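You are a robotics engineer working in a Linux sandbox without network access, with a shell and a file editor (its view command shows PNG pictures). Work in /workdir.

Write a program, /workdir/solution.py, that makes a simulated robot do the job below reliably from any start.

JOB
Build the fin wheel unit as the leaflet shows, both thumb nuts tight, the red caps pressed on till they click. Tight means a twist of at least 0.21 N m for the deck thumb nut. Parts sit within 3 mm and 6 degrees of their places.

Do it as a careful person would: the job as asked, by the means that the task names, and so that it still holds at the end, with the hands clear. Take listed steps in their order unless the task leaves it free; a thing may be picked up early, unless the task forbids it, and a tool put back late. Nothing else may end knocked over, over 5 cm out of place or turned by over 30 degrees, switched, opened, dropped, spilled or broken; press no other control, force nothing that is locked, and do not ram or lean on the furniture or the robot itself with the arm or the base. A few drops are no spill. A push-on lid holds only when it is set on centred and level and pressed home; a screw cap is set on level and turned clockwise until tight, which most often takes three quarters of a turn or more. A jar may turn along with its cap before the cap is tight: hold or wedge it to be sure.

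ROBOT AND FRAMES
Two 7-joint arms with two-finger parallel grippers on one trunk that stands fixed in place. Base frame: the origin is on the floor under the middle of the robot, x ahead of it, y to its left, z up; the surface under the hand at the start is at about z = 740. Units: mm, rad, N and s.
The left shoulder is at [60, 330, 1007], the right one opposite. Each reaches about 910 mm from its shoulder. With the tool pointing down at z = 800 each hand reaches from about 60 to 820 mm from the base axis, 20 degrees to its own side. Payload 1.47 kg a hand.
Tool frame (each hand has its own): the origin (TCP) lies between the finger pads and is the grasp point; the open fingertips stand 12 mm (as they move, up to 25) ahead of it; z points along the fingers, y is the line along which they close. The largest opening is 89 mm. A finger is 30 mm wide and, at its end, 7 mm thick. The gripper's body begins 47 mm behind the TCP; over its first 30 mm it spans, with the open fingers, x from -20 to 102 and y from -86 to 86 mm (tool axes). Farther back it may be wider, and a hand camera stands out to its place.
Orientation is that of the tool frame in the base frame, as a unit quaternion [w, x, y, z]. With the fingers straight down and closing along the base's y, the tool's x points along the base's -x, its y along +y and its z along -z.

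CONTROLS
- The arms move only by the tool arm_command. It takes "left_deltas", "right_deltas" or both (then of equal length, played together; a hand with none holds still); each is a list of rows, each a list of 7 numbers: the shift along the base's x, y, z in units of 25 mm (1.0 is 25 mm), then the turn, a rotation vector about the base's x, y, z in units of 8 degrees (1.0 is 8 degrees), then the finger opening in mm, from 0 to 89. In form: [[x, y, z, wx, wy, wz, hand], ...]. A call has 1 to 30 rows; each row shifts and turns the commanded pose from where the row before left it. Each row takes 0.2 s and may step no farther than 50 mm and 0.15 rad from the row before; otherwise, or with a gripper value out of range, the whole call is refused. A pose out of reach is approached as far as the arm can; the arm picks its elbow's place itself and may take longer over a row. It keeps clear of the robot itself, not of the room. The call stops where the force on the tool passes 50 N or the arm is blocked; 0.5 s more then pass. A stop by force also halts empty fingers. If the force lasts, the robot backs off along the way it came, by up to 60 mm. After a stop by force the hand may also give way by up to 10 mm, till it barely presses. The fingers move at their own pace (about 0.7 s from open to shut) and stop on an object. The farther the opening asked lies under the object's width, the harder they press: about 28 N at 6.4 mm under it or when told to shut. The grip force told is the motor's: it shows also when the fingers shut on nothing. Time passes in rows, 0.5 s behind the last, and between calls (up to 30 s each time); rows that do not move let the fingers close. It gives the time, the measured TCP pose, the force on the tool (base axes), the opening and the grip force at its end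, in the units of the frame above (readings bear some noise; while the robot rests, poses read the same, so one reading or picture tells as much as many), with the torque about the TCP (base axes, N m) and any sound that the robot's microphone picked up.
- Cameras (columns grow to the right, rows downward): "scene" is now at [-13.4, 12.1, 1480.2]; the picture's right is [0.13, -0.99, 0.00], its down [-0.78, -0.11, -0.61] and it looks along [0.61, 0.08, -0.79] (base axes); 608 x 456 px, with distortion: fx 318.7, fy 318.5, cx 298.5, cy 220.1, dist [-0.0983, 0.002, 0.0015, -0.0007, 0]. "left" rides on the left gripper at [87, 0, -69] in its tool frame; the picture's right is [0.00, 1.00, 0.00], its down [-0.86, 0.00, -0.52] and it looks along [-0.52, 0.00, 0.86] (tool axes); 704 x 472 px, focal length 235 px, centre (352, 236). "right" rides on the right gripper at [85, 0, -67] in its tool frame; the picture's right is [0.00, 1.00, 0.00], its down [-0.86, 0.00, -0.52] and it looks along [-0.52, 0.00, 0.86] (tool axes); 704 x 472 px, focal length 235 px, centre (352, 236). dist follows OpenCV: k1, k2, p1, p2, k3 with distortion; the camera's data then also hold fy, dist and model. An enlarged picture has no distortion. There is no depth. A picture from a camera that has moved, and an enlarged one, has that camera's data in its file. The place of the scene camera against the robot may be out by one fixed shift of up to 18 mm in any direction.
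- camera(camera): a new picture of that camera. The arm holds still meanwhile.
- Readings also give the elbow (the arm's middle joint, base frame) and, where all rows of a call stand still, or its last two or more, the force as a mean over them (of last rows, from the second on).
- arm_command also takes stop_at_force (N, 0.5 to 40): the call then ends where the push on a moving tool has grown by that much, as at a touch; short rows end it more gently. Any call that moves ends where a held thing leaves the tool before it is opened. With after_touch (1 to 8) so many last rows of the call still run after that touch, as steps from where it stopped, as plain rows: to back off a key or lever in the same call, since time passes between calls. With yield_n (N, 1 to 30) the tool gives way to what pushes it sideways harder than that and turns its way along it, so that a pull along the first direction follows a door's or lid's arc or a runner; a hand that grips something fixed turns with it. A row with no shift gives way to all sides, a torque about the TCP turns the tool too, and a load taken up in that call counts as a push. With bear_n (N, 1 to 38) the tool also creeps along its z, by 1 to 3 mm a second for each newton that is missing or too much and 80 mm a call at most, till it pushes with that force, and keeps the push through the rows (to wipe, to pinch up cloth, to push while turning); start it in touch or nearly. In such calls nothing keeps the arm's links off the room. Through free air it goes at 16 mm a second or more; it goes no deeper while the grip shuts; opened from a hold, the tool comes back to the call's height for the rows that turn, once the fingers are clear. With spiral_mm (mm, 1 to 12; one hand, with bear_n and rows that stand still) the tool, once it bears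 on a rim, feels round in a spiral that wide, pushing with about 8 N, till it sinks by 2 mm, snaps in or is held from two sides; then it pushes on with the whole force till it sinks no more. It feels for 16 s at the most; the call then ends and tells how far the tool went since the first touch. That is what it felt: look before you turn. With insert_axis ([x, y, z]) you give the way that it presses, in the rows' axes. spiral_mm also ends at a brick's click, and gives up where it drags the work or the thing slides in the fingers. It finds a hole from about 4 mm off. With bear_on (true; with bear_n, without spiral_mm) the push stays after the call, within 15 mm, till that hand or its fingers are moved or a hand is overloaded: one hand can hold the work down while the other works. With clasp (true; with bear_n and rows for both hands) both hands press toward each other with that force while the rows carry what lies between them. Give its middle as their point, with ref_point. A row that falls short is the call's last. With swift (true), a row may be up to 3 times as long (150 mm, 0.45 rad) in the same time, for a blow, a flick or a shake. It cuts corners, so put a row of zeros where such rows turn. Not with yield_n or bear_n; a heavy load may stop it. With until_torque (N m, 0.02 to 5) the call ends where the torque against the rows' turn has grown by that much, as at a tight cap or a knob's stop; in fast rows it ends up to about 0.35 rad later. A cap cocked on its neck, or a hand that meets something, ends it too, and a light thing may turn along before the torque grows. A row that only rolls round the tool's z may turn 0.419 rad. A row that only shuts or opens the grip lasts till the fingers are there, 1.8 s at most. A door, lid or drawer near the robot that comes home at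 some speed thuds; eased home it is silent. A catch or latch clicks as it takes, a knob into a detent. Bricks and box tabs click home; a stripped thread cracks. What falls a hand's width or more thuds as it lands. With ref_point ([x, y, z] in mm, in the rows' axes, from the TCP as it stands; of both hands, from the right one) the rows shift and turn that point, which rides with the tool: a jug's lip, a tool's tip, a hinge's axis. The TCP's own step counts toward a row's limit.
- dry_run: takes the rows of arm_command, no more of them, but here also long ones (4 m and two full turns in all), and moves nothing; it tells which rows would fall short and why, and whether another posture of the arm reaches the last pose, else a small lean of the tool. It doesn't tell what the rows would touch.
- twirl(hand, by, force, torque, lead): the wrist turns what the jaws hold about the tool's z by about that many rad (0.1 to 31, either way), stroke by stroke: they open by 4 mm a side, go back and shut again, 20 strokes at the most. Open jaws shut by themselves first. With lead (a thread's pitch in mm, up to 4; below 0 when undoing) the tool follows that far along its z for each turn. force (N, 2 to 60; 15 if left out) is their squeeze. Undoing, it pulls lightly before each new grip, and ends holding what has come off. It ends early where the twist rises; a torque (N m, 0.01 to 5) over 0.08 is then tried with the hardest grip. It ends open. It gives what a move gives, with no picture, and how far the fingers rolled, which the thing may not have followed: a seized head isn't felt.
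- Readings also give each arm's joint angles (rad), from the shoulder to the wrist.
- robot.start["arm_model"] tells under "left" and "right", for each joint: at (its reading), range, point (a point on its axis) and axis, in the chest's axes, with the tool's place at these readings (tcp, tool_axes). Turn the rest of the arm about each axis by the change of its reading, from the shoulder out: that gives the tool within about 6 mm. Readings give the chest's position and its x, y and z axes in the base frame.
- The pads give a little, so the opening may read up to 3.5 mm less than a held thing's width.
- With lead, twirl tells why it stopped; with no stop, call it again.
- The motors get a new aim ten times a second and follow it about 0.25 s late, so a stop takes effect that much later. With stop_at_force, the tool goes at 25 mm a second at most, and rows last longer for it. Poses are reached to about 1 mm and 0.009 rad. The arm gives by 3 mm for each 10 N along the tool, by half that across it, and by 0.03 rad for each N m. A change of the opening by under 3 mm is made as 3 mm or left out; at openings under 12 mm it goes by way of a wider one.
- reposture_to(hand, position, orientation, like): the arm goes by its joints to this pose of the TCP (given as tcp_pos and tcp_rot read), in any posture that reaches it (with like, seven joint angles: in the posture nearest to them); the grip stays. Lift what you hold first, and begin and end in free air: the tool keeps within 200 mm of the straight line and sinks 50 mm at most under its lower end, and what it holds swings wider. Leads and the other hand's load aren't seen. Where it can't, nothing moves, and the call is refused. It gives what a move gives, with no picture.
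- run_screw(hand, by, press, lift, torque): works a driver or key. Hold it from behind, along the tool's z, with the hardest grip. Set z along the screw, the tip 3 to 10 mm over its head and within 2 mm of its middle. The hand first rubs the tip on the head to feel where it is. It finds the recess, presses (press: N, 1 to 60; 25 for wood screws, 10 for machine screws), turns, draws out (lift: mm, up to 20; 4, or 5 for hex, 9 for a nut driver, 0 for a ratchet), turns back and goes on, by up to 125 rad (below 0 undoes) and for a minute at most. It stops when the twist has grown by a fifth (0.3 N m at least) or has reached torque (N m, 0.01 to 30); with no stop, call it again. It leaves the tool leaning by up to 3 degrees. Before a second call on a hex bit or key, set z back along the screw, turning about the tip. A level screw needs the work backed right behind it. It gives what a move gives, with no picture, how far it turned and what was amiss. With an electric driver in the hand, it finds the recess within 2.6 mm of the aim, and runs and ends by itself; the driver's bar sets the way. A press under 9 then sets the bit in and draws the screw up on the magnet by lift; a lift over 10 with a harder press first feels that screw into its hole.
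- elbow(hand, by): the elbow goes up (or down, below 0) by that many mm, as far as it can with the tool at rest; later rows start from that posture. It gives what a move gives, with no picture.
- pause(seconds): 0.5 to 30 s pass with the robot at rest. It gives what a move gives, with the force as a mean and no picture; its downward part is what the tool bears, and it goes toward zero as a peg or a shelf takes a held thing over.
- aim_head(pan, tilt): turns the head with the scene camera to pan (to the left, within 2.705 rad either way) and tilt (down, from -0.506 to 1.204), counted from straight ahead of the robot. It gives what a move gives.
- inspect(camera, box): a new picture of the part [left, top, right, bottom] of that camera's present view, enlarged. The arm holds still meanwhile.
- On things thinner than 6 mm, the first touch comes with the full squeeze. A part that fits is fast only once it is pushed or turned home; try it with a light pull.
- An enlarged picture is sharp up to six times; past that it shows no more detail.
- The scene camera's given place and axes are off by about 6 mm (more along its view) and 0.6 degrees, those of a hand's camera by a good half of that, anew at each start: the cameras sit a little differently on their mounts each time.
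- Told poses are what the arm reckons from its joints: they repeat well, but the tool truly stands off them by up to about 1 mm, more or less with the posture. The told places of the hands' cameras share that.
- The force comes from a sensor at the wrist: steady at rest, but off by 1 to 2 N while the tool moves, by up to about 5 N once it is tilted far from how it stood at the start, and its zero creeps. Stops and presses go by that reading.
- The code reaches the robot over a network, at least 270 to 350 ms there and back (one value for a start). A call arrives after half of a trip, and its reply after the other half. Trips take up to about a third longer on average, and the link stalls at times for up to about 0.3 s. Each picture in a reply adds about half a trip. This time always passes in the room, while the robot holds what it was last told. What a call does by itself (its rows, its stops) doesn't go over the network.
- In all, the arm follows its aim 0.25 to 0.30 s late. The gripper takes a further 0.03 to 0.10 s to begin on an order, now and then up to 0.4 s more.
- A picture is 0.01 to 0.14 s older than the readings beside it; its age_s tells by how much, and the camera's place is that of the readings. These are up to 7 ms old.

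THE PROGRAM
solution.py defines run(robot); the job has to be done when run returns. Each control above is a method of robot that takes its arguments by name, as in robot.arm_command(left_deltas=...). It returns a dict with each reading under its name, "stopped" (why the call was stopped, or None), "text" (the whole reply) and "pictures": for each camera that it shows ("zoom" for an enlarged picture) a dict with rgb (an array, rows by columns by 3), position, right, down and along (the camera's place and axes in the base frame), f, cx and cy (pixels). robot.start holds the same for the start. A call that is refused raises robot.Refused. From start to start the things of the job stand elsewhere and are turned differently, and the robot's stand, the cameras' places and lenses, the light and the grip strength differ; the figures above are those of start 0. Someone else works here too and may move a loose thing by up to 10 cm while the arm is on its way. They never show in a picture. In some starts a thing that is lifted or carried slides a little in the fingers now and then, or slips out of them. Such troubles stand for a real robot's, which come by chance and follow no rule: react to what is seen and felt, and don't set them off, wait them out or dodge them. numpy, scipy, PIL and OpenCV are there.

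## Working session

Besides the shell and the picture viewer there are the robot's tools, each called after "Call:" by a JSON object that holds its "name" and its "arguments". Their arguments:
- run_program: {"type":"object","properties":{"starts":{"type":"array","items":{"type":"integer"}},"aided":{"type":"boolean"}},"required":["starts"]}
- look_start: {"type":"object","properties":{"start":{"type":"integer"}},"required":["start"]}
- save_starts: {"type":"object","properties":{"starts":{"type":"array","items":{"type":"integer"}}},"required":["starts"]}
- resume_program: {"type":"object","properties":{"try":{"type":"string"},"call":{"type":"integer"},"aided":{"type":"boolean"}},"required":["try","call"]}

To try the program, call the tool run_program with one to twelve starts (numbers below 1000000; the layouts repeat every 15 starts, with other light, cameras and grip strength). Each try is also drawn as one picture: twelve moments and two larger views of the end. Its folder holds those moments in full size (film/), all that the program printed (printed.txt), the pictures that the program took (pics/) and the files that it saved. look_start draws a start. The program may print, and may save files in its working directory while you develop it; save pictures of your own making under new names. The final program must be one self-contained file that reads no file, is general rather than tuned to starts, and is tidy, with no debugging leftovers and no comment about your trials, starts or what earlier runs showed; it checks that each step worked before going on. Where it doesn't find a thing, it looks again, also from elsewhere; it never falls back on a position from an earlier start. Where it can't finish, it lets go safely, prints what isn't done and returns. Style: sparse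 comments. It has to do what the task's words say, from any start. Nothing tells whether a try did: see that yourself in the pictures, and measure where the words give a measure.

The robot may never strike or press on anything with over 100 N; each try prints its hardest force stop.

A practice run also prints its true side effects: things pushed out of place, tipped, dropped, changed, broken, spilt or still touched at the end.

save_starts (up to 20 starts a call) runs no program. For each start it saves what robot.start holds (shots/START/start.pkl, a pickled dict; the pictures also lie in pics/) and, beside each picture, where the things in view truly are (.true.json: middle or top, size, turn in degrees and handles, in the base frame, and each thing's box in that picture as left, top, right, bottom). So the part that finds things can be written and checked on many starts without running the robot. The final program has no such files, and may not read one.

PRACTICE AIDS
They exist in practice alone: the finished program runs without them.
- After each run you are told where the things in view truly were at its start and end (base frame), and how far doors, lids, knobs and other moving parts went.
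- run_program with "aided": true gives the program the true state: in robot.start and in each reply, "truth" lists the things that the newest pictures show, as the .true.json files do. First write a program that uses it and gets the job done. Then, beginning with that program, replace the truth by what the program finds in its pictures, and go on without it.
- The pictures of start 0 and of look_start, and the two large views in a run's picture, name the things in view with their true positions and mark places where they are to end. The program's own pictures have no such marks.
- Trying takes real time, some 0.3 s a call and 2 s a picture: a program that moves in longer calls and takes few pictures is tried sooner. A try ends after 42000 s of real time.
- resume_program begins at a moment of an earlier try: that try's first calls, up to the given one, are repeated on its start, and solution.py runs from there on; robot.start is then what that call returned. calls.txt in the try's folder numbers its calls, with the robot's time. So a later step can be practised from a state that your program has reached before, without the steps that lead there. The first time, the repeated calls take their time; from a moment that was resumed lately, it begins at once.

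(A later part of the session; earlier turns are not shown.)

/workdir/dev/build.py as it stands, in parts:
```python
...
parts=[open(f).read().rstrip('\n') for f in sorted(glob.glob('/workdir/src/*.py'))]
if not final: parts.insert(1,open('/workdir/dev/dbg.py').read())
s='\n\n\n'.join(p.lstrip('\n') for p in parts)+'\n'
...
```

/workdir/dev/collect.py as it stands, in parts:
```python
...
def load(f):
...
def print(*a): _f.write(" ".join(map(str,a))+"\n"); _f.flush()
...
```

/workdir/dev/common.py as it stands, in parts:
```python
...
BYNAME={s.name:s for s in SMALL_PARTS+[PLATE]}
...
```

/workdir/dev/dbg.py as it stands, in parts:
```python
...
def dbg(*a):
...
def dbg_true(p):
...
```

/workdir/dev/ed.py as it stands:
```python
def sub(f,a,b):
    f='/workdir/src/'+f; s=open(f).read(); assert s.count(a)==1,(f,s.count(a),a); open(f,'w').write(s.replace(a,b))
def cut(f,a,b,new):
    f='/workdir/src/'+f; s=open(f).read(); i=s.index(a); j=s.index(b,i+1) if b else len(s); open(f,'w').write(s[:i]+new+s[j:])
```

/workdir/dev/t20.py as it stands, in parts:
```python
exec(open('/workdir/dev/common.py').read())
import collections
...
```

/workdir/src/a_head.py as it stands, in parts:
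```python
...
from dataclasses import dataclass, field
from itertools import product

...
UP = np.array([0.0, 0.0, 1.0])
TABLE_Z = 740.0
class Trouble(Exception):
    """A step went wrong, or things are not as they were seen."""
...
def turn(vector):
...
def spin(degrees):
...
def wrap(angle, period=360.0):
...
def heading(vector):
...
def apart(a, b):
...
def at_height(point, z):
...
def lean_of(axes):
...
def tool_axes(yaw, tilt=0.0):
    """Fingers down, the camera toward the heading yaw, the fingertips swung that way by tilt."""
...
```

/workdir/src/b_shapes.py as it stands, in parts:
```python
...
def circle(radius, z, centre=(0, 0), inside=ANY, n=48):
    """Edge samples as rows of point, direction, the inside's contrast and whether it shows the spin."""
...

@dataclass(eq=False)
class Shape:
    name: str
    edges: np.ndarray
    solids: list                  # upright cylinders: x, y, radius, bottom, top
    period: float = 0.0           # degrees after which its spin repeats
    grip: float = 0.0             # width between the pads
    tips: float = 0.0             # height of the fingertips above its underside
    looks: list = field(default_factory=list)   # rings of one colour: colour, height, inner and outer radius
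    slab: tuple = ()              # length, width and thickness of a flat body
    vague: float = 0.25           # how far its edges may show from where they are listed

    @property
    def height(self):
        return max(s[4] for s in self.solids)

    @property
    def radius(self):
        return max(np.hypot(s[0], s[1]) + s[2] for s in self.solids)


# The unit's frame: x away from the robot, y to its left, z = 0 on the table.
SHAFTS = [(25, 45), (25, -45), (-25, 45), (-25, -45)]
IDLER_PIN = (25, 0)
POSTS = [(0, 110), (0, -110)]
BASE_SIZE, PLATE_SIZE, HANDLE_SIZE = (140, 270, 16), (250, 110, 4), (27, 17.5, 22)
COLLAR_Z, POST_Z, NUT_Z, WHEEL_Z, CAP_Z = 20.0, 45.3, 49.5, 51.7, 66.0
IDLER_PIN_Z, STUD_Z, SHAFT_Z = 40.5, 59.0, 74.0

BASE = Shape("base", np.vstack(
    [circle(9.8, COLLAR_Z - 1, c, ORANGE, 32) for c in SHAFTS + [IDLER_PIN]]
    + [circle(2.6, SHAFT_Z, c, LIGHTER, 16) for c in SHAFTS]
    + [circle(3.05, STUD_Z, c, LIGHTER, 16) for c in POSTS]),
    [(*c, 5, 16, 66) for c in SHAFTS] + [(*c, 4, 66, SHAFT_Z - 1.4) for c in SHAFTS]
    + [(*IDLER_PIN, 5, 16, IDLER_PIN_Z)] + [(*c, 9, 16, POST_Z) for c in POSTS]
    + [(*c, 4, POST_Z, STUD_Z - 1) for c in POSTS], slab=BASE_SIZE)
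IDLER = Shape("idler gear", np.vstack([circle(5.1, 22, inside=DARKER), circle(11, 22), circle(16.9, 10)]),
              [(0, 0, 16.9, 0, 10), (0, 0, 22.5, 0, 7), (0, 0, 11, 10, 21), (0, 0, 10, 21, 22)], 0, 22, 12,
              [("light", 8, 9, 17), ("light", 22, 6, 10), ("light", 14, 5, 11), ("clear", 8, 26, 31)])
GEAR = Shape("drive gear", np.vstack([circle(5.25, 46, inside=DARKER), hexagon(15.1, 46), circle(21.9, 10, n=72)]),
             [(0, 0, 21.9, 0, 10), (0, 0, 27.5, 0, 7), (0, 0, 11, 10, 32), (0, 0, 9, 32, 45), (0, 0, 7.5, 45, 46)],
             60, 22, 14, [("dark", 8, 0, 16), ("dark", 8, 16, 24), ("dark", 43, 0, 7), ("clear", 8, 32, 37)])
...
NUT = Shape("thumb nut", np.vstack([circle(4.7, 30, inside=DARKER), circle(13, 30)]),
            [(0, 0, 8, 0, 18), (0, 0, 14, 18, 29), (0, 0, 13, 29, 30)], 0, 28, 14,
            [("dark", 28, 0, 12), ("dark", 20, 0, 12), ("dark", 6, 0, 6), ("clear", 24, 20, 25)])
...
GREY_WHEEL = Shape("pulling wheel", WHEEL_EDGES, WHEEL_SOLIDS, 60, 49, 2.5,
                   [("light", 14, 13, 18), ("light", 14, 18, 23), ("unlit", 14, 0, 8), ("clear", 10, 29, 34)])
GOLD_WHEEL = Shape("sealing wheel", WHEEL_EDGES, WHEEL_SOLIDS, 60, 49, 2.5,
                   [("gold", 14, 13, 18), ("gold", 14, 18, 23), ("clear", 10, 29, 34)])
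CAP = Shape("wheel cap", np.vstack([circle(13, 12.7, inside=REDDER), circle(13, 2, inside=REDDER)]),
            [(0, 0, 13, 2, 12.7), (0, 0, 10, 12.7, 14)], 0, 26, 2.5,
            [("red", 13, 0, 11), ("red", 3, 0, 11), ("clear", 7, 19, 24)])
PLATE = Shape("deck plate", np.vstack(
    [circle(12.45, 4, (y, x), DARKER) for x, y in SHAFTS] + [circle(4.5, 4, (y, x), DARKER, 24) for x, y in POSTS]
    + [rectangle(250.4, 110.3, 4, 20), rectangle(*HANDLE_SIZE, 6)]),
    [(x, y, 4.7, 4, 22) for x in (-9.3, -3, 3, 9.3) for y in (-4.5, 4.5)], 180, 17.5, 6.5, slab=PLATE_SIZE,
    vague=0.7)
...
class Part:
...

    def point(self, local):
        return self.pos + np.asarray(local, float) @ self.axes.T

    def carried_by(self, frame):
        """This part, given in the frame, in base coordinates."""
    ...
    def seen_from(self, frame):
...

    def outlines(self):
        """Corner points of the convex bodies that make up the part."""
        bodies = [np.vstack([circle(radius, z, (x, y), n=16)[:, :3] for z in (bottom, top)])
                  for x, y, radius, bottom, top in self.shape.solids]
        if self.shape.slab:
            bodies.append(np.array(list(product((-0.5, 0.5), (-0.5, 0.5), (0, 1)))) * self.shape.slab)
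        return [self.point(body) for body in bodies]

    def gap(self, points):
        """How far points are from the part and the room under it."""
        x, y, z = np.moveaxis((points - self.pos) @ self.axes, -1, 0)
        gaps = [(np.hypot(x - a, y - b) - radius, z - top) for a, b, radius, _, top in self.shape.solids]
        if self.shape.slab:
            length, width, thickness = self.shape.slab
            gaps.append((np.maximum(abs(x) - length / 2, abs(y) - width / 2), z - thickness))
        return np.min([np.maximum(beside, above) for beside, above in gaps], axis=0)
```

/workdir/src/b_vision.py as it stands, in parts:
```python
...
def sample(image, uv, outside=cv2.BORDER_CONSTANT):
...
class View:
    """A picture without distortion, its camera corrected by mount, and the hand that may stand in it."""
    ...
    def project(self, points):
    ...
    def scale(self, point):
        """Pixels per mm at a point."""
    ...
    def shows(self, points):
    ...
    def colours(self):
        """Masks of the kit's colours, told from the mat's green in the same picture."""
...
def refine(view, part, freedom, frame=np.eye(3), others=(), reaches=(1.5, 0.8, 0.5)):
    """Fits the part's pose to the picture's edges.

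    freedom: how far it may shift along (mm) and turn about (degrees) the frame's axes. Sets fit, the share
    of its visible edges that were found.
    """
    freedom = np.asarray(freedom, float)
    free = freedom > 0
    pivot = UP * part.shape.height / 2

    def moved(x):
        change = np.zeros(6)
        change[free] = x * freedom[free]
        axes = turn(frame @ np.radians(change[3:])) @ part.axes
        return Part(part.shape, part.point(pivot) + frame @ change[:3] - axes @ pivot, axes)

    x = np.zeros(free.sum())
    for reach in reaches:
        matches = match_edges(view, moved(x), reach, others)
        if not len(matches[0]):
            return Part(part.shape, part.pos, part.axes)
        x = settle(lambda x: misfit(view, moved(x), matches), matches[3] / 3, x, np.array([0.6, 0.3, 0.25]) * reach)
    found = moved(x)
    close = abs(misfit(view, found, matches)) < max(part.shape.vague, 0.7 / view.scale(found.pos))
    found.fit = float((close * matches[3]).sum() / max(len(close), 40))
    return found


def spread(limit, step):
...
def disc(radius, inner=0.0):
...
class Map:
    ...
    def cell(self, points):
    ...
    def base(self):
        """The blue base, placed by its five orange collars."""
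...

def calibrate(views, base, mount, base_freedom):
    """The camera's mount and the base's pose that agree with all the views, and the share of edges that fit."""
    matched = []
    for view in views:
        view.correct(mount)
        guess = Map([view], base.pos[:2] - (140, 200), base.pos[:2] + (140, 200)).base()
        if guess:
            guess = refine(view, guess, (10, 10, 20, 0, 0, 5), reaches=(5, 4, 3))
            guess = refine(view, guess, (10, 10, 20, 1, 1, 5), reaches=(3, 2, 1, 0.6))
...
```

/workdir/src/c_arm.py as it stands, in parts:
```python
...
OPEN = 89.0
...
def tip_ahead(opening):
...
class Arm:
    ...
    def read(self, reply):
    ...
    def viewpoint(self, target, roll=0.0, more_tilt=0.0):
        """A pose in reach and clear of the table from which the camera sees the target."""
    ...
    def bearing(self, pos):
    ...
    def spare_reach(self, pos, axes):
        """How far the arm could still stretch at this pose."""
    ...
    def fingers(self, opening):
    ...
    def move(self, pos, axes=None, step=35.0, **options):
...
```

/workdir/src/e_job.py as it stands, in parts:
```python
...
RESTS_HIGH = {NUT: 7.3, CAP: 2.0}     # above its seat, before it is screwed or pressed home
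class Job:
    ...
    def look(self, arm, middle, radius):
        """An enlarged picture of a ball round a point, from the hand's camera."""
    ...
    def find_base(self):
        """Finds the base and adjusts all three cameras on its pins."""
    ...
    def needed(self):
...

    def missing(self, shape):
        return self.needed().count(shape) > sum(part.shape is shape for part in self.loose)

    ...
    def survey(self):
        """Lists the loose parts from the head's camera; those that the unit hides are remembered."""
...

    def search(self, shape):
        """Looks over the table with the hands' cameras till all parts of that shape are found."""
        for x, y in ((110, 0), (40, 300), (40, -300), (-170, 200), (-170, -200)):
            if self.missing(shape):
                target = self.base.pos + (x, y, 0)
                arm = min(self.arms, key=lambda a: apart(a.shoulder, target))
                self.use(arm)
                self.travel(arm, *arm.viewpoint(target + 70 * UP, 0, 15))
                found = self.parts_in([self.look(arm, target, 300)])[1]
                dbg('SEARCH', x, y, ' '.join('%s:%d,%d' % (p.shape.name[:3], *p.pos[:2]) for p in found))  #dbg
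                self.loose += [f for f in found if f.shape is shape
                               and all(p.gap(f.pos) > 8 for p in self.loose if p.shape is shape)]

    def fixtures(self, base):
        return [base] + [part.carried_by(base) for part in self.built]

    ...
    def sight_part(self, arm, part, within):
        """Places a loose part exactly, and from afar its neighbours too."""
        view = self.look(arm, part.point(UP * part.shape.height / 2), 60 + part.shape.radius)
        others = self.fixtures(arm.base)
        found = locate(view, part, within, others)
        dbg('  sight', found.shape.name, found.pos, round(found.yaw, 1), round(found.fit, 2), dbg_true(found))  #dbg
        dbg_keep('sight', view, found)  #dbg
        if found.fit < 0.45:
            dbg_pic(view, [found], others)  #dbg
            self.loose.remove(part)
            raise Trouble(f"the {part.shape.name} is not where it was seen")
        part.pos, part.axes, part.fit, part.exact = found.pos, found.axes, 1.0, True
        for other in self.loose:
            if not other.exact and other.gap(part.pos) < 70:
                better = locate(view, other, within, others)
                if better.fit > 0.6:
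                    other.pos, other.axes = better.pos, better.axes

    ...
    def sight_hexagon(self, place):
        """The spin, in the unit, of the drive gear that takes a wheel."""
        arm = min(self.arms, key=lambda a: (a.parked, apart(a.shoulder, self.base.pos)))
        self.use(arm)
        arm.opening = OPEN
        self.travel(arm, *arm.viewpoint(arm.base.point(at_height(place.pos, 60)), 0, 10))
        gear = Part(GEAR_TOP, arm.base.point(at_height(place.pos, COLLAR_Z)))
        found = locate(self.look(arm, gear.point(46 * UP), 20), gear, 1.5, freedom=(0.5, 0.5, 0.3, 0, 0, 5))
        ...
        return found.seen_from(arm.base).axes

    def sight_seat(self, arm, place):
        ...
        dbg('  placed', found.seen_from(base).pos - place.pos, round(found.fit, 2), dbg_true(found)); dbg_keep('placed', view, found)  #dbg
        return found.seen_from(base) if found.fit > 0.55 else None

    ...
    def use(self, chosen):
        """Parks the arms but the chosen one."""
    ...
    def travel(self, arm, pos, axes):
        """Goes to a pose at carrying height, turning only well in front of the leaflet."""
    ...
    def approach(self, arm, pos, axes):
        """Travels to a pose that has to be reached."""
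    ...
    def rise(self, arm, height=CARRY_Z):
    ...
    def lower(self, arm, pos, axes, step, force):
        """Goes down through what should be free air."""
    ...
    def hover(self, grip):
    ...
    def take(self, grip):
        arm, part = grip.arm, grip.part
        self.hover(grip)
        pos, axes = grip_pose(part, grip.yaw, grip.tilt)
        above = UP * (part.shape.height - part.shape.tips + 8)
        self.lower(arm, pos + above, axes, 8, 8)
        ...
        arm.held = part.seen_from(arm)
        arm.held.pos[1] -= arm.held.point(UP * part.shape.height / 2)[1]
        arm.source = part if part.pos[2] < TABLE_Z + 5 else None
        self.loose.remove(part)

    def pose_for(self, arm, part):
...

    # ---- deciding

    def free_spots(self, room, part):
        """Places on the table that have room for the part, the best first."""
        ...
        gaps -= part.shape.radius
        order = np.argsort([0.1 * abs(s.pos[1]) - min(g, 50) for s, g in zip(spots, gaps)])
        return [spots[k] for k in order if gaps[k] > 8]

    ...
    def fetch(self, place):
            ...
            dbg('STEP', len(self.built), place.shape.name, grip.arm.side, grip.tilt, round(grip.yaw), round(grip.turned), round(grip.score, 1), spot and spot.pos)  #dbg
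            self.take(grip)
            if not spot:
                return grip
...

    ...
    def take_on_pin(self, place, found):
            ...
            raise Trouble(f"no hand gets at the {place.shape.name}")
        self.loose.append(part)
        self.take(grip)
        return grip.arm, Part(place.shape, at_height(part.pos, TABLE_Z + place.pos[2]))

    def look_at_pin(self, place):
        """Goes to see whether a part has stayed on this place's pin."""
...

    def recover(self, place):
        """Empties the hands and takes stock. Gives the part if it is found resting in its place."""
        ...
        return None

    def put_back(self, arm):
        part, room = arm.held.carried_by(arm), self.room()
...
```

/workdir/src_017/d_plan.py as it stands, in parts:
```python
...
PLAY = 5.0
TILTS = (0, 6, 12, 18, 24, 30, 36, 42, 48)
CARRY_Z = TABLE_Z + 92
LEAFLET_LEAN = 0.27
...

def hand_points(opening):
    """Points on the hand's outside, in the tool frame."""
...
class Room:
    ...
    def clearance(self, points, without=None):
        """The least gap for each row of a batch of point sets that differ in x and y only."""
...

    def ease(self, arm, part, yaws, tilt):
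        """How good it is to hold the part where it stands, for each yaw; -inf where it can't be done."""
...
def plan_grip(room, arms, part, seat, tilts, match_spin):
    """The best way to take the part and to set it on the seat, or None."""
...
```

```bash
cd /workdir && cp -r src src_027 && cat > /tmp/e2.py <<'EOF'
exec(open('/workdir/dev/ed.py').read())
sub('a_head.py','from itertools import product','from functools import cached_property\nfrom itertools import product')
sub('b_shapes.py','''        return max(np.hypot(s[0], s[1]) + s[2] for s in self.solids)

''','''        return max(np.hypot(s[0], s[1]) + s[2] for s in self.solids)

    @property
    def colour(self):
        return self.looks[0][0] if self.looks else "light"

    @cached_property
    def bodies(self):
        """Corner points of the convex bodies that make it up."""
        bodies = [np.vstack([circle(radius, z, (x, y), n=24)[:, :3] for z in (bottom, top)])
                  for x, y, radius, bottom, top in self.solids]
        if self.slab:
            bodies.append(np.array(list(product((-0.5, 0.5), (-0.5, 0.5), (0, 1)))) * self.slab)
        return bodies

''')
cut('b_shapes.py','    def outlines(self):','    def gap(self','''    def outlines(self):
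        return [self.point(body) for body in self.shape.bodies]

    def moved(self, shift, rotation=np.eye(3)):
        """This part shifted, and turned about its middle."""
        axes = rotation @ self.axes
        return Part(self.shape, self.middle + shift - axes[:, 2] * self.shape.height / 2, axes)

''')
sub('b_shapes.py','''    def point(self, local):
''','''    @property
    def middle(self):
        return self.point(UP * self.shape.height / 2)

    @property
    def bottom(self):
        return np.vstack(self.outlines())[:, 2].min()

    def point(self, local):
''')
cut('b_vision.py','    pivot = UP * part.shape.height / 2\n','    x = np.zeros(free.sum())','''
    def moved(x):
        change = np.zeros(6)
        change[free] = x * freedom[free]
        return part.moved(frame @ change[:3], turn(frame @ np.radians(change[3:])))

''')
sub('b_vision.py','def calibrate(views','''class Trace:
    """How much each pixel of a view speaks for a stray part of this shape. Known things and beyond(points) are mute."""
    STEP = 2

    def __init__(self, view, shape, known, beyond):
        self.view, self.shape = view, shape
        masks = {name: mask[::self.STEP, ::self.STEP] for name, mask in view.colours().items()}
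        self.vote = np.where(masks[shape.colour], 1.0, np.where(masks["clear"], -1.0, -0.3)).astype(np.float32)
        uv = np.dstack(np.meshgrid(*(np.arange(0, n, self.STEP) for n in view.size)))
        rays = np.dstack([(uv - view.centre) / view.f, np.ones(uv.shape[:2])]) @ view.axes.T
        ground = view.pos + rays * (TABLE_Z - view.pos[2]) / np.minimum(rays[..., 2:], -0.05)
        self.scale = view.scale(ground[len(ground) // 2, ground.shape[1] // 2]) / self.STEP
        bodies = [body for part in known for body in part.outlines()[:len(part.shape.solids)]]
        bodies += [part.outlines()[-1] for part in known if part.shape is PLATE and shape.colour == "light"]
        mute = cv2.dilate(self.cover(bodies), disc(4 * self.scale)) > 0
        self.vote[mute & ~masks["clear"]] = 0
        self.vote[~view.shows(ground) | (beyond(ground) & (shape.colour in ("light", "dark")))] = 0

    def cover(self, bodies):
        mask = np.zeros(self.vote.shape, np.uint8)
        for body in bodies:
            corners = np.clip(self.view.project(body) * 8 / self.STEP, -30000, 30000).astype(np.int32)
            cv2.fillConvexPoly(mask, cv2.convexHull(corners), 1, shift=3)
        return mask

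    def support(self, points):
        """The mean vote round each of these points."""
        around = cv2.GaussianBlur(self.vote, (0, 0), 0.4 * self.shape.radius * self.scale)
        return sample(around, self.view.project(points) / self.STEP)

    def score(self, part):
        """The votes inside the part's outline, in square mm."""
        return cv2.mean(self.vote * self.cover(part.outlines()))[0] * self.vote.size / self.scale ** 2

    def agreement(self, part):
        """The mean vote inside the part's outline, less the share of its colour just outside."""
        inside = self.cover(part.outlines())
        rim = cv2.dilate(inside, disc(5 * self.scale)) - cv2.dilate(inside, disc(1.5 * self.scale))
        return cv2.mean(self.vote, inside)[0] - cv2.mean(np.maximum(self.vote, 0), rim)[0]


def locate_stray(traces, near, known):
    """The pose of a part that lies anyhow near a point, from its outline in several views."""
    shape = traces[0].shape
    cells = at_height(near, TABLE_Z) + np.array(list(product(spread(60, 4), spread(60, 4), np.arange(6, 95, 4))))
    cells = cells[np.min([thing.gap(cells) for thing in known], axis=0) > 0]
    middle = cells[np.argmax(sum(trace.support(cells[None])[0] for trace in traces) - 0.002 * cells[:, 2])]

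    def rated(part):
        part.pos[2] += max(TABLE_Z - part.bottom, 0)
        part.fit = sum(trace.score(part) for trace in traces)
        return part

    def polished(part, steps):
        for mm in steps:
            for _ in range(6):
                before = part
                for way in np.vstack([np.eye(3), -np.eye(3)]):
                    tries = part.moved(mm * way), part.moved(0, turn(0.07 * mm * part.axes @ way))
                    part = max(part, *map(rated, tries), key=lambda p: p.fit)
                if part is before:
                    break
        return part

    start = Part(shape, middle - UP * shape.height / 2)
    leans = [(0, 0), (180, 0), *product((45, 90, 135), range(0, 360, 45))]
    rough = [polished(rated(start.moved(0, spin(way) @ turn([0, np.radians(lean), 0]))), [4]) for lean, way in leans]
    best = max((polished(part, [2, 1, 0.5]) for part in sorted(rough, key=lambda p: -p.fit)[:6]), key=lambda p: p.fit)
    best.fit = float(np.mean([trace.agreement(best) for trace in traces]))
    return best


def calibrate(views''')
open('/workdir/src/d_plan.py','a').write('''


@dataclass
class Turnover:
    arm: Arm
    take: tuple       # the tool's pose on the fallen part
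    put: tuple        # and where it sets it down
    opening: float
    result: Part


def plan_turnover(room, arms, part, spots):
    """The best way to take a fallen part by its widest ring and set it down more upright, or just elsewhere."""
    shape = part.shape
    _, _, radius, bottom, top = max(shape.solids, key=lambda solid: solid[2])
    waist, corners, lean = part.point(UP * (bottom + top) / 2), np.vstack(part.outlines()), lean_of(part.axes)
    options = []
    for yaw, tilt in product(heading(part.axes[:, 2]) + np.arange(0, 360, 15), TURNOVER_TILTS):
        axes, slope = tool_axes(yaw, tilt), np.radians(abs(tilt))
        width = 2 * abs((corners - waist) @ axes[:, 1]).max()
        bite = min((waist[2] - part.bottom - 1.5) / (np.cos(slope) + np.sin(slope)), 8)
        pos = waist - axes @ (np.sign(tilt) * (bite - 15), 0, tip_ahead(width) - bite)
        opening, skew = min(width + 2 * PLAY + 2, OPEN), np.arcsin(min(abs(part.axes[:, 2] @ axes[:, 1]), 1))
        able = [arm for arm in arms if room.reaches(arm, pos, axes, 6)]
        gap = room.clearance((pos + hand_points(opening) @ axes.T)[None])[0] if able and bite > 3 else 0
        for arm, later in product(able if gap > 1 else (), TURNOVER_TILTS if skew < 0.2 else [tilt]):
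            held = part.seen_from(Part(None, pos, axes))
            result = held.carried_by(Part(None, np.zeros(3), tool_axes(0, later)))
            tips = np.array([[15, 0, tip_ahead(width)], [-15, 0, tip_ahead(width)]]) @ tool_axes(0, later).T
            drop, after = max(result.bottom - tips[:, 2].min(), 0), lean_of(result.axes)
            if after < (10 if shape is NUT else 44):
                cost = 0.03 * after + 0.6 * drop
            elif lean > 135 and after < 105:
                cost = 12 + 0.05 * after + 0.6 * drop
            elif later == tilt:
                cost = 30
            else:
                continue
            cost += 8 * np.sin(2 * skew) + 12 / (min(gap, 12) + 1) + 8 / bite + 0.02 * (abs(tilt) + abs(later))
            cost += 0.008 * abs(wrap(yaw - arm.bearing(pos))) + 0.6 * arm.parked
            options.append((cost, arm, (pos, axes), opening, held, later, min(result.bottom, tips[:, 2].min())))
    for _, arm, take, opening, held, later, lowest in sorted(options, key=lambda option: option[0]):
        for spot, roll in product(spots, (0, 30, -30, 60, -60)):
            axes = tool_axes(arm.bearing(spot.pos) + roll, later)
            pos = at_height(spot.pos - axes @ held.middle, TABLE_Z - lowest)
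            if room.reaches(arm, pos, axes, 15) and room.clearance((pos + hand_points(opening) @ axes.T)[None])[0] > 10:
                return Turnover(arm, take, (pos, axes), opening, held.carried_by(Part(None, pos, axes)))
    return None
''')
sub('d_plan.py','CARRY_Z = ','TURNOVER_TILTS = (-30, -15, 0, 15, 30, 45, 60)\nCARRY_Z = ')
sub('d_plan.py','    def ease(self, arm','''    @staticmethod
    def reaches(arm, pos, axes, margin):
        """The arm gets to this pose and to carrying height above it."""
        spare = [arm.spare_reach(p, axes) for p in (pos, at_height(pos, max(pos[2], CARRY_Z + 40)))]
        return margin < min(spare) < 400 and abs(wrap(heading(axes[:, 1]) + 90 - arm.bearing(pos))) < 130

    def ease(self, arm''')

cut('e_job.py','    def search(self, shape):','    def fixtures(self','''    def traces(self, views, shape, known):
        return [Trace(view, shape, known, lambda points: self.outside[self.table.cell(points)]) for view in views]

    def nearest_arm(self, target):
        arm = min(self.arms, key=lambda a: apart(a.shoulder, target) + 100 * a.parked)
        self.use(arm)
        arm.opening = OPEN
        return arm

    def overviews(self):
        """The head's last views of the table, then views from the hands."""
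        yield self.table.views
        for x, y in ((0, 0), (130, 0), (40, 300), (40, -300), (-170, 200), (-170, -200)):
            target = self.base.pos + (x, y, 0)
            arm = self.nearest_arm(target)
            self.travel(arm, *arm.viewpoint(target + 70 * UP, 0, 15))
            yield [self.look(arm, target, 300)]

    def find_stray(self, shape, known):
        """Looks closely at whatever has this shape's colour and is no known thing."""
        cells = np.dstack([self.table.xy, np.full(self.table.xy.shape[:2], TABLE_Z + 10)])
        for views in self.overviews():
            support = np.max([trace.support(cells) for trace in self.traces(views, shape, known)], axis=0)
            support[self.outside] = 0
            for _ in range(3):
                spot = cells[np.unravel_index(support.argmax(), support.shape)]
                dbg('  suspect', spot, round(support.max(), 2))  #dbg
                if support.max() < 0.1:
                    break
                part = self.examine(shape, spot, known)
                if part:
                    return part
                support[np.linalg.norm(cells - spot, axis=-1) < 50] = 0
        return None

    def examine(self, shape, spot, known):
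        """Looks at a spot from three sides. Gives the part that lies there, or None."""
        arm, views = self.nearest_arm(spot), []
        for offset, tilt in (((-20, 170, 0), 25), ((-170, 0, 0), 40), ((-20, -170, 0), 25)):
            self.travel(arm, *arm.viewpoint(spot + spin(arm.bearing(spot)) @ offset + 30 * UP, 0, tilt))
            views.append(self.look(arm, at_height(spot, TABLE_Z + 20), 60 + shape.radius))
        part = locate_stray(self.traces(views, shape, known), spot, known)
        dbg('  examined', part.middle, 'lean', round(lean_of(part.axes)), 'to', round(heading(part.axes[:, 2])), round(part.bottom, 1), round(part.fit, 2), dbg_true(part)); dbg_exam(self, views, shape, spot, known, part)  #dbg
        return part if part.fit > 0.4 else None

''')
sub('e_job.py','''        arm = min(self.arms, key=lambda a: (a.parked, apart(a.shoulder, self.base.pos)))
        self.use(arm)
        arm.opening = OPEN
''','''        arm = self.nearest_arm(self.base.pos)
''')
sub('e_job.py','''    # ---- deciding

''','''    def turn_over(self, plan):
        arm, (pos, axes) = plan.arm, plan.take
        self.use(arm)
        arm.opening = plan.opening
        self.approach(arm, at_height(pos, max(CARRY_Z, pos[2]) + 40), axes)
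        self.lower(arm, pos + 15 * UP, axes, 8, 6)
        self.lower(arm, pos, axes, 2, 5)
        arm.fingers(0)
        dbg('  shut', arm.width, plan.opening, arm.pos - pos, arm.force)  #dbg
        if arm.width < 6:
            arm.fingers(plan.opening)
            raise Trouble("the grip missed")
        arm.move(at_height(pos, max(CARRY_Z, pos[2]) + 40), step=15)
        pos, axes = plan.put
        self.travel(arm, at_height(pos, CARRY_Z + 40), axes)
        if not arm.move(pos + 10 * UP, axes, 8, stop_at_force=6):
            arm.move(pos - 8 * UP, axes, 1, stop_at_force=3)
        dbg('  turned over', arm.pos - pos, arm.force, arm.width)  #dbg
        arm.move(arm.pos + UP, step=3)
        arm.fingers(plan.opening)
        self.rise(arm)

    # ---- deciding

''')
sub('e_job.py','    def free_spots(self, room, part):','    def free_spots(self, room, part, wanted=50):')
sub('e_job.py','min(g, 50) for s, g','min(g, wanted) for s, g')
cut('e_job.py','    def recover(self','    def put_back(self','''    def retrieve(self, shape, trusted):
        """Finds a part that has fallen, moved or is hidden, and sees that it stands upright on the table."""
        known = self.fixtures(self.base) + trusted
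        part = self.find_stray(shape, known)
        if not part:
            return
        self.loose = [p for p in self.loose if p in trusted or apart(p.pos, part.middle) > 40]
        for _ in range(5):
            if lean_of(part.axes) < 12 and part.bottom < TABLE_Z + 5:
                self.loose.append(Part(shape, at_height(part.middle, TABLE_Z), fit=1.0))
                return
            room = self.room()
            plan = plan_turnover(room, self.arms, part, self.free_spots(room, part, 110)[:60])
            if not plan:
                break
            dbg('TURNOVER', plan.arm.side, *[(round(heading(a[:, 1]) + 90), round(180 - lean_of(a))) for _, a in (plan.take, plan.put)], plan.result.middle, round(lean_of(plan.result.axes)))  #dbg
            self.turn_over(plan)
            part = self.examine(shape, plan.result.middle, known)
            if not part:
                break
        raise Trouble(f"the {shape.name} is not yet upright")

    def recover(self, place):
        """Empties the hands and takes stock. Gives the part if it is found resting in its place."""
        for arm in self.arms:
            self.rise(arm, CARRY_Z + 30)
        before = list(self.loose)
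        self.survey()
        for arm in self.arms:
            if arm.held:
                self.put_back(arm)
                self.survey()
        found = self.look_at_pin(place) if self.missing(place.shape, self.loose) else None
        if found and found.pos[2] - place.pos[2] < RESTS_HIGH.get(place.shape, 0) + 3:
            return found
        trusted = [p for p in self.loose if any(p.shape is b.shape and apart(p.pos, b.pos) < 12 for b in before)]
        if found:
            self.loose.append(found.carried_by(self.base))
            self.loose[-1].fit = 2.0
        elif self.missing(place.shape, trusted) and place.shape is not PLATE:
            self.retrieve(place.shape, trusted)
        return None

''')
sub('e_job.py','''    def missing(self, shape):
        return self.needed().count(shape) > sum(part.shape is shape for part in self.loose)''','''    def missing(self, shape, parts):
        return self.needed().count(shape) > sum(part.shape is shape for part in parts)''')
sub('e_job.py','''        return found.seen_from(base) if found.fit > 0.55 else None''','''        return found.seen_from(base) if found.fit > (0.3 if place.shape is CAP else 0.45) else None''')
sub('e_job.py','''            self.loose.remove(part)
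            raise Trouble(f"the {part.shape.name} is not where it was seen")''','''            self.forget(part)
            raise Trouble(f"the {part.shape.name} is not where it was seen")''')
sub('e_job.py','''        arm.source = part if part.pos[2] < TABLE_Z + 5 else None
        self.loose.remove(part)
''','''        arm.source = part if part.pos[2] < TABLE_Z + 5 else None
''')
sub('e_job.py','''        arm, part = grip.arm, grip.part
        self.hover(grip)
''','''        arm, part = grip.arm, grip.part
        self.hover(grip)
        self.forget(part)
''')
sub('e_job.py','''        self.loose.append(part)
        self.take(grip)
''','''        self.take(grip)
''')
sub('e_job.py','''    def fixtures(self, base):''','''    def forget(self, part):
        self.loose = [p for p in self.loose if p is not part]

    def fixtures(self, base):''')
s=open('/workdir/src/e_job.py').read()
s=s.replace('part.point(UP * part.shape.height / 2)','part.middle').replace('arm.held.point(UP * part.shape.height / 2)','arm.held.middle')
open('/workdir/src/e_job.py','w').write(s)
open('/workdir/dev/dbg.py','a').write('''def dbg_exam(job, views, shape, spot, known, part):
    import pickle
    with open('exam.pkl', 'ab') as f:
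        pickle.dump(dict(name=shape.name, spot=spot, known=[(p.shape.name, p.pos, p.axes) for p in known], found=(part.pos, part.axes, part.fit), truth=_truth.get('t'),
                         outside=np.packbits(job.outside), oshape=job.outside.shape, low=job.table.low,
                         views=[dict(rgb=np.clip(v.image + .5, 0, 255).astype('u1'), cam=(v.pos, v.axes, v.f, v.centre), hand=v.hand) for v in views]), f)
''')
open('/workdir/dev/common.py','a').write('''dbg_exam=dbg_nuts=dbg
BYNAME['base']=BASE
def exams(pattern):
    for f in sorted(glob.glob(f'/workdir/runs/{pattern}/exam.pkl')):
        with open(f,'rb') as h:
            while True:
                try: d=pickle.load(h)
                except EOFError: break
                vs=[]
                for x in d['views']:
                    v=View.__new__(View); v.pos,v.axes,v.f,v.centre=x['cam']; v.image=x['rgb'].astype('f4'); v.size=np.array(v.image.shape[1::-1]); v.hand=x['hand']; vs.append(v)
                d['views']=vs; d['run']=f.split('/')[-2]; d['shape']=BYNAME[d['name']]; d['known']=[Part(BYNAME[n],p,a) for n,p,a in d['known']]
                d['part']=Part(d['shape'],*d['found'])
                out=np.unpackbits(d['outside'])[:np.prod(d['oshape'])].reshape(d['oshape'])>0
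                def beyond(points,out=out,low=d['low']):
                    i=np.clip(np.round((points[...,:2]-low)/2).astype(int),0,np.array(out.shape)-1); return out[i[...,0],i[...,1]]
                d['beyond']=beyond; yield d
def outline_im(view,part,half=45,size=260,base=None):
    im=(255*(np.clip(view.image,0,255)[...,::-1]/255.)**.6).astype('u1') if base is None else base
    m=np.zeros(im.shape[:2],'u1')
    for b in part.outlines(): cv2.fillConvexPoly(m,cv2.convexHull((view.project(b)*8).astype('i4')),1,shift=3)
    im=im.copy(); cv2.drawContours(im,cv2.findContours(m,cv2.RETR_EXTERNAL,cv2.CHAIN_APPROX_NONE)[0],-1,(255,0,255),1)
    c=view.project(part.middle); r=int(half*view.scale(part.middle))
    return cv2.resize(cv2.getRectSubPix(im,(2*r,2*r),(float(c[0]),float(c[1]))),(size,size),interpolation=cv2.INTER_CUBIC)
''')
EOF
python3 /tmp/e2.py && grep -n "hand_points" src/*.py | head -3 && cat > dev/x_flip.py <<'EOF'


def knock(job, part, t0, t1):
    """takes an upright part and lays it down turned by t1 - t0"""
    room = job.room()
    grip = plan_grip(room, job.arms, part, part, (t0,), False)
    if not grip: return None
    job.hover(grip); job.sight_part(grip.arm, part, 11)
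    job.take(grip); arm = grip.arm
    job.rise(arm)
    held, arm.held = arm.held, None
    room = job.room()
    for spot, roll in product(job.free_spots(room, part, 110)[:60], (40, -40, 0, 80, -80)):
        axes = tool_axes(arm.bearing(spot.pos) + roll, t1)
        p = held.carried_by(Part(None, np.zeros(3), axes))
        low = min(p.bottom, (hand_points(part.shape.grip) @ axes.T)[:, 2].min())
        pos = at_height(spot.pos - p.middle, TABLE_Z - low + 2)
        if room.reaches(arm, pos, axes, 15) and room.clearance((pos + hand_points(part.shape.grip + 12) @ axes.T)[None])[0] > 10: break
    job.travel(arm, at_height(pos, CARRY_Z + 50), axes)
    arm.move(pos, axes, 6, stop_at_force=5)
    arm.fingers(part.shape.grip + 12); job.rise(arm)
    return spot.pos


def run(robot):
    job = Job(robot)
    for arm in job.arms:
        arm.move([470, arm.sign * 380, 1000], tool_axes(arm.sign * 100))
    job.find_base(); job.survey()
    for shape, t0, t1 in FLIPS:
        for part in sorted((p for p in job.loose if p.shape is shape), key=lambda p: p.pos[0]):
            spot = knock(job, part, t0, t1)
            if spot is not None: break
        else: continue
        dbg('KNOCKED', shape.name, spot)
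        for k in range(3):
            try:
                before = list(job.loose); job.survey()
                trusted = [p for p in job.loose if any(p.shape is b.shape and apart(p.pos, b.pos) < 12 for b in before)]
                job.retrieve(shape, trusted); break
            except Trouble as t:
                dbg('RETRY', t)
                for arm in job.arms: job.rise(arm)
FLIPS = [(CAP, 48, -35), (NUT, 48, -35), (GEAR, 48, -35), (IDLER, 58, -35), (GOLD_WHEEL, 52, -35), (GREY_WHEEL, 52, -35)]
EOF
sed -i 's/^def hand_points(opening):/def hand_points(opening):/' src/d_plan.py; python3 dev/build.py dev/x_flip.py; python3 - <<'EOF'
exec(open('/workdir/dev/common.py').read())
t=time.time(); h=hand_points(40.); print(time.time()-t,h.shape)
EOF
```

```text
src/d_plan.py:11:def hand_points(opening):
src/d_plan.py:63:            hand = hand_points(part.shape.grip + 2 * PLAY)
src/d_plan.py:123:        gap = room.clearance((pos + hand_points(opening) @ axes.T)[None])[0] if able and bite > 3 else 0
1691 lines
0.0040111541748046875 (1570, 3)
```

Call:
{"name": "run_program", "arguments": {"starts": [0], "aided": true}}

```text
start 0: the program ran to its end; ended at 1694 s after 762 calls; force stops 0; side effects: none; picture: runs/029_start0/film.png
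truly, at the start (base frame, mm): drive gear middle [586.0, -98.0, 763.0], turned 96.0 degrees; pulling wheel middle [780.0, -29.0, 747.0], turned 52.0 degrees; drive gear middle [625.0, -315.0, 763.0], turned 164.0 degrees; sealing wheel middle [561.0, 224.0, 747.0], turned -47.0 degrees; drive gear middle [556.0, -197.0, 763.0], turned -78.0 degrees; pulling wheel middle [505.0, -53.0, 747.0], turned 84.0 degrees; drive gear middle [723.0, -124.0, 763.0], turned -127.0 degrees; sealing wheel middle [525.0, 395.0, 747.0], turned -43.0 degrees; idler gear middle [585.0, 69.0, 751.0], turned -159.0 degrees; deck plate middle [680.0, 441.0, 751.0], turned -75.0 degrees; wheel cap middle [494.0, 193.0, 747.0], turned -60.0 degrees; wheel cap middle [490.0, 261.0, 747.0], turned -4.0 degrees; wheel cap middle [698.0, 254.0, 747.0], turned -116.0 degrees; wheel cap middle [774.0, 269.0, 747.0], turned -161.0 degrees; deck thumb nut middle [454.0, -246.0, 755.0], turned -140.0 degrees; deck thumb nut middle [547.0, -293.0, 755.0], turned -42.0 degrees
truly, at the end (base frame, mm): drive gear middle [586.0, -98.0, 763.0], turned 96.0 degrees; pulling wheel middle [780.0, -29.0, 747.0], turned 52.0 degrees; drive gear middle [625.0, -315.0, 763.0], turned 164.0 degrees; sealing wheel middle [561.0, 224.0, 747.0], turned -47.0 degrees; drive gear middle [457.0, -218.0, 763.0], turned -38.0 degrees; pulling wheel middle [453.0, -38.0, 765.0], turned -32.0 degrees; drive gear middle [723.0, -124.0, 763.0], turned -127.0 degrees; sealing wheel middle [520.0, 403.0, 747.0], turned -92.0 degrees; idler gear middle [449.0, 299.0, 751.0], turned 8.0 degrees; deck plate middle [680.0, 441.0, 751.0], turned -75.0 degrees; wheel cap middle [494.0, 193.0, 747.0], turned -60.0 degrees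; wheel cap middle [457.0, 78.0, 747.0], turned 106.0 degrees; wheel cap middle [698.0, 254.0, 747.0], turned -116.0 degrees; wheel cap middle [774.0, 269.0, 747.0], turned -161.0 degrees; deck thumb nut middle [460.0, -398.0, 755.0], turned 67.0 degrees; deck thumb nut middle [547.0, -293.0, 755.0], turned -42.0 degrees
```

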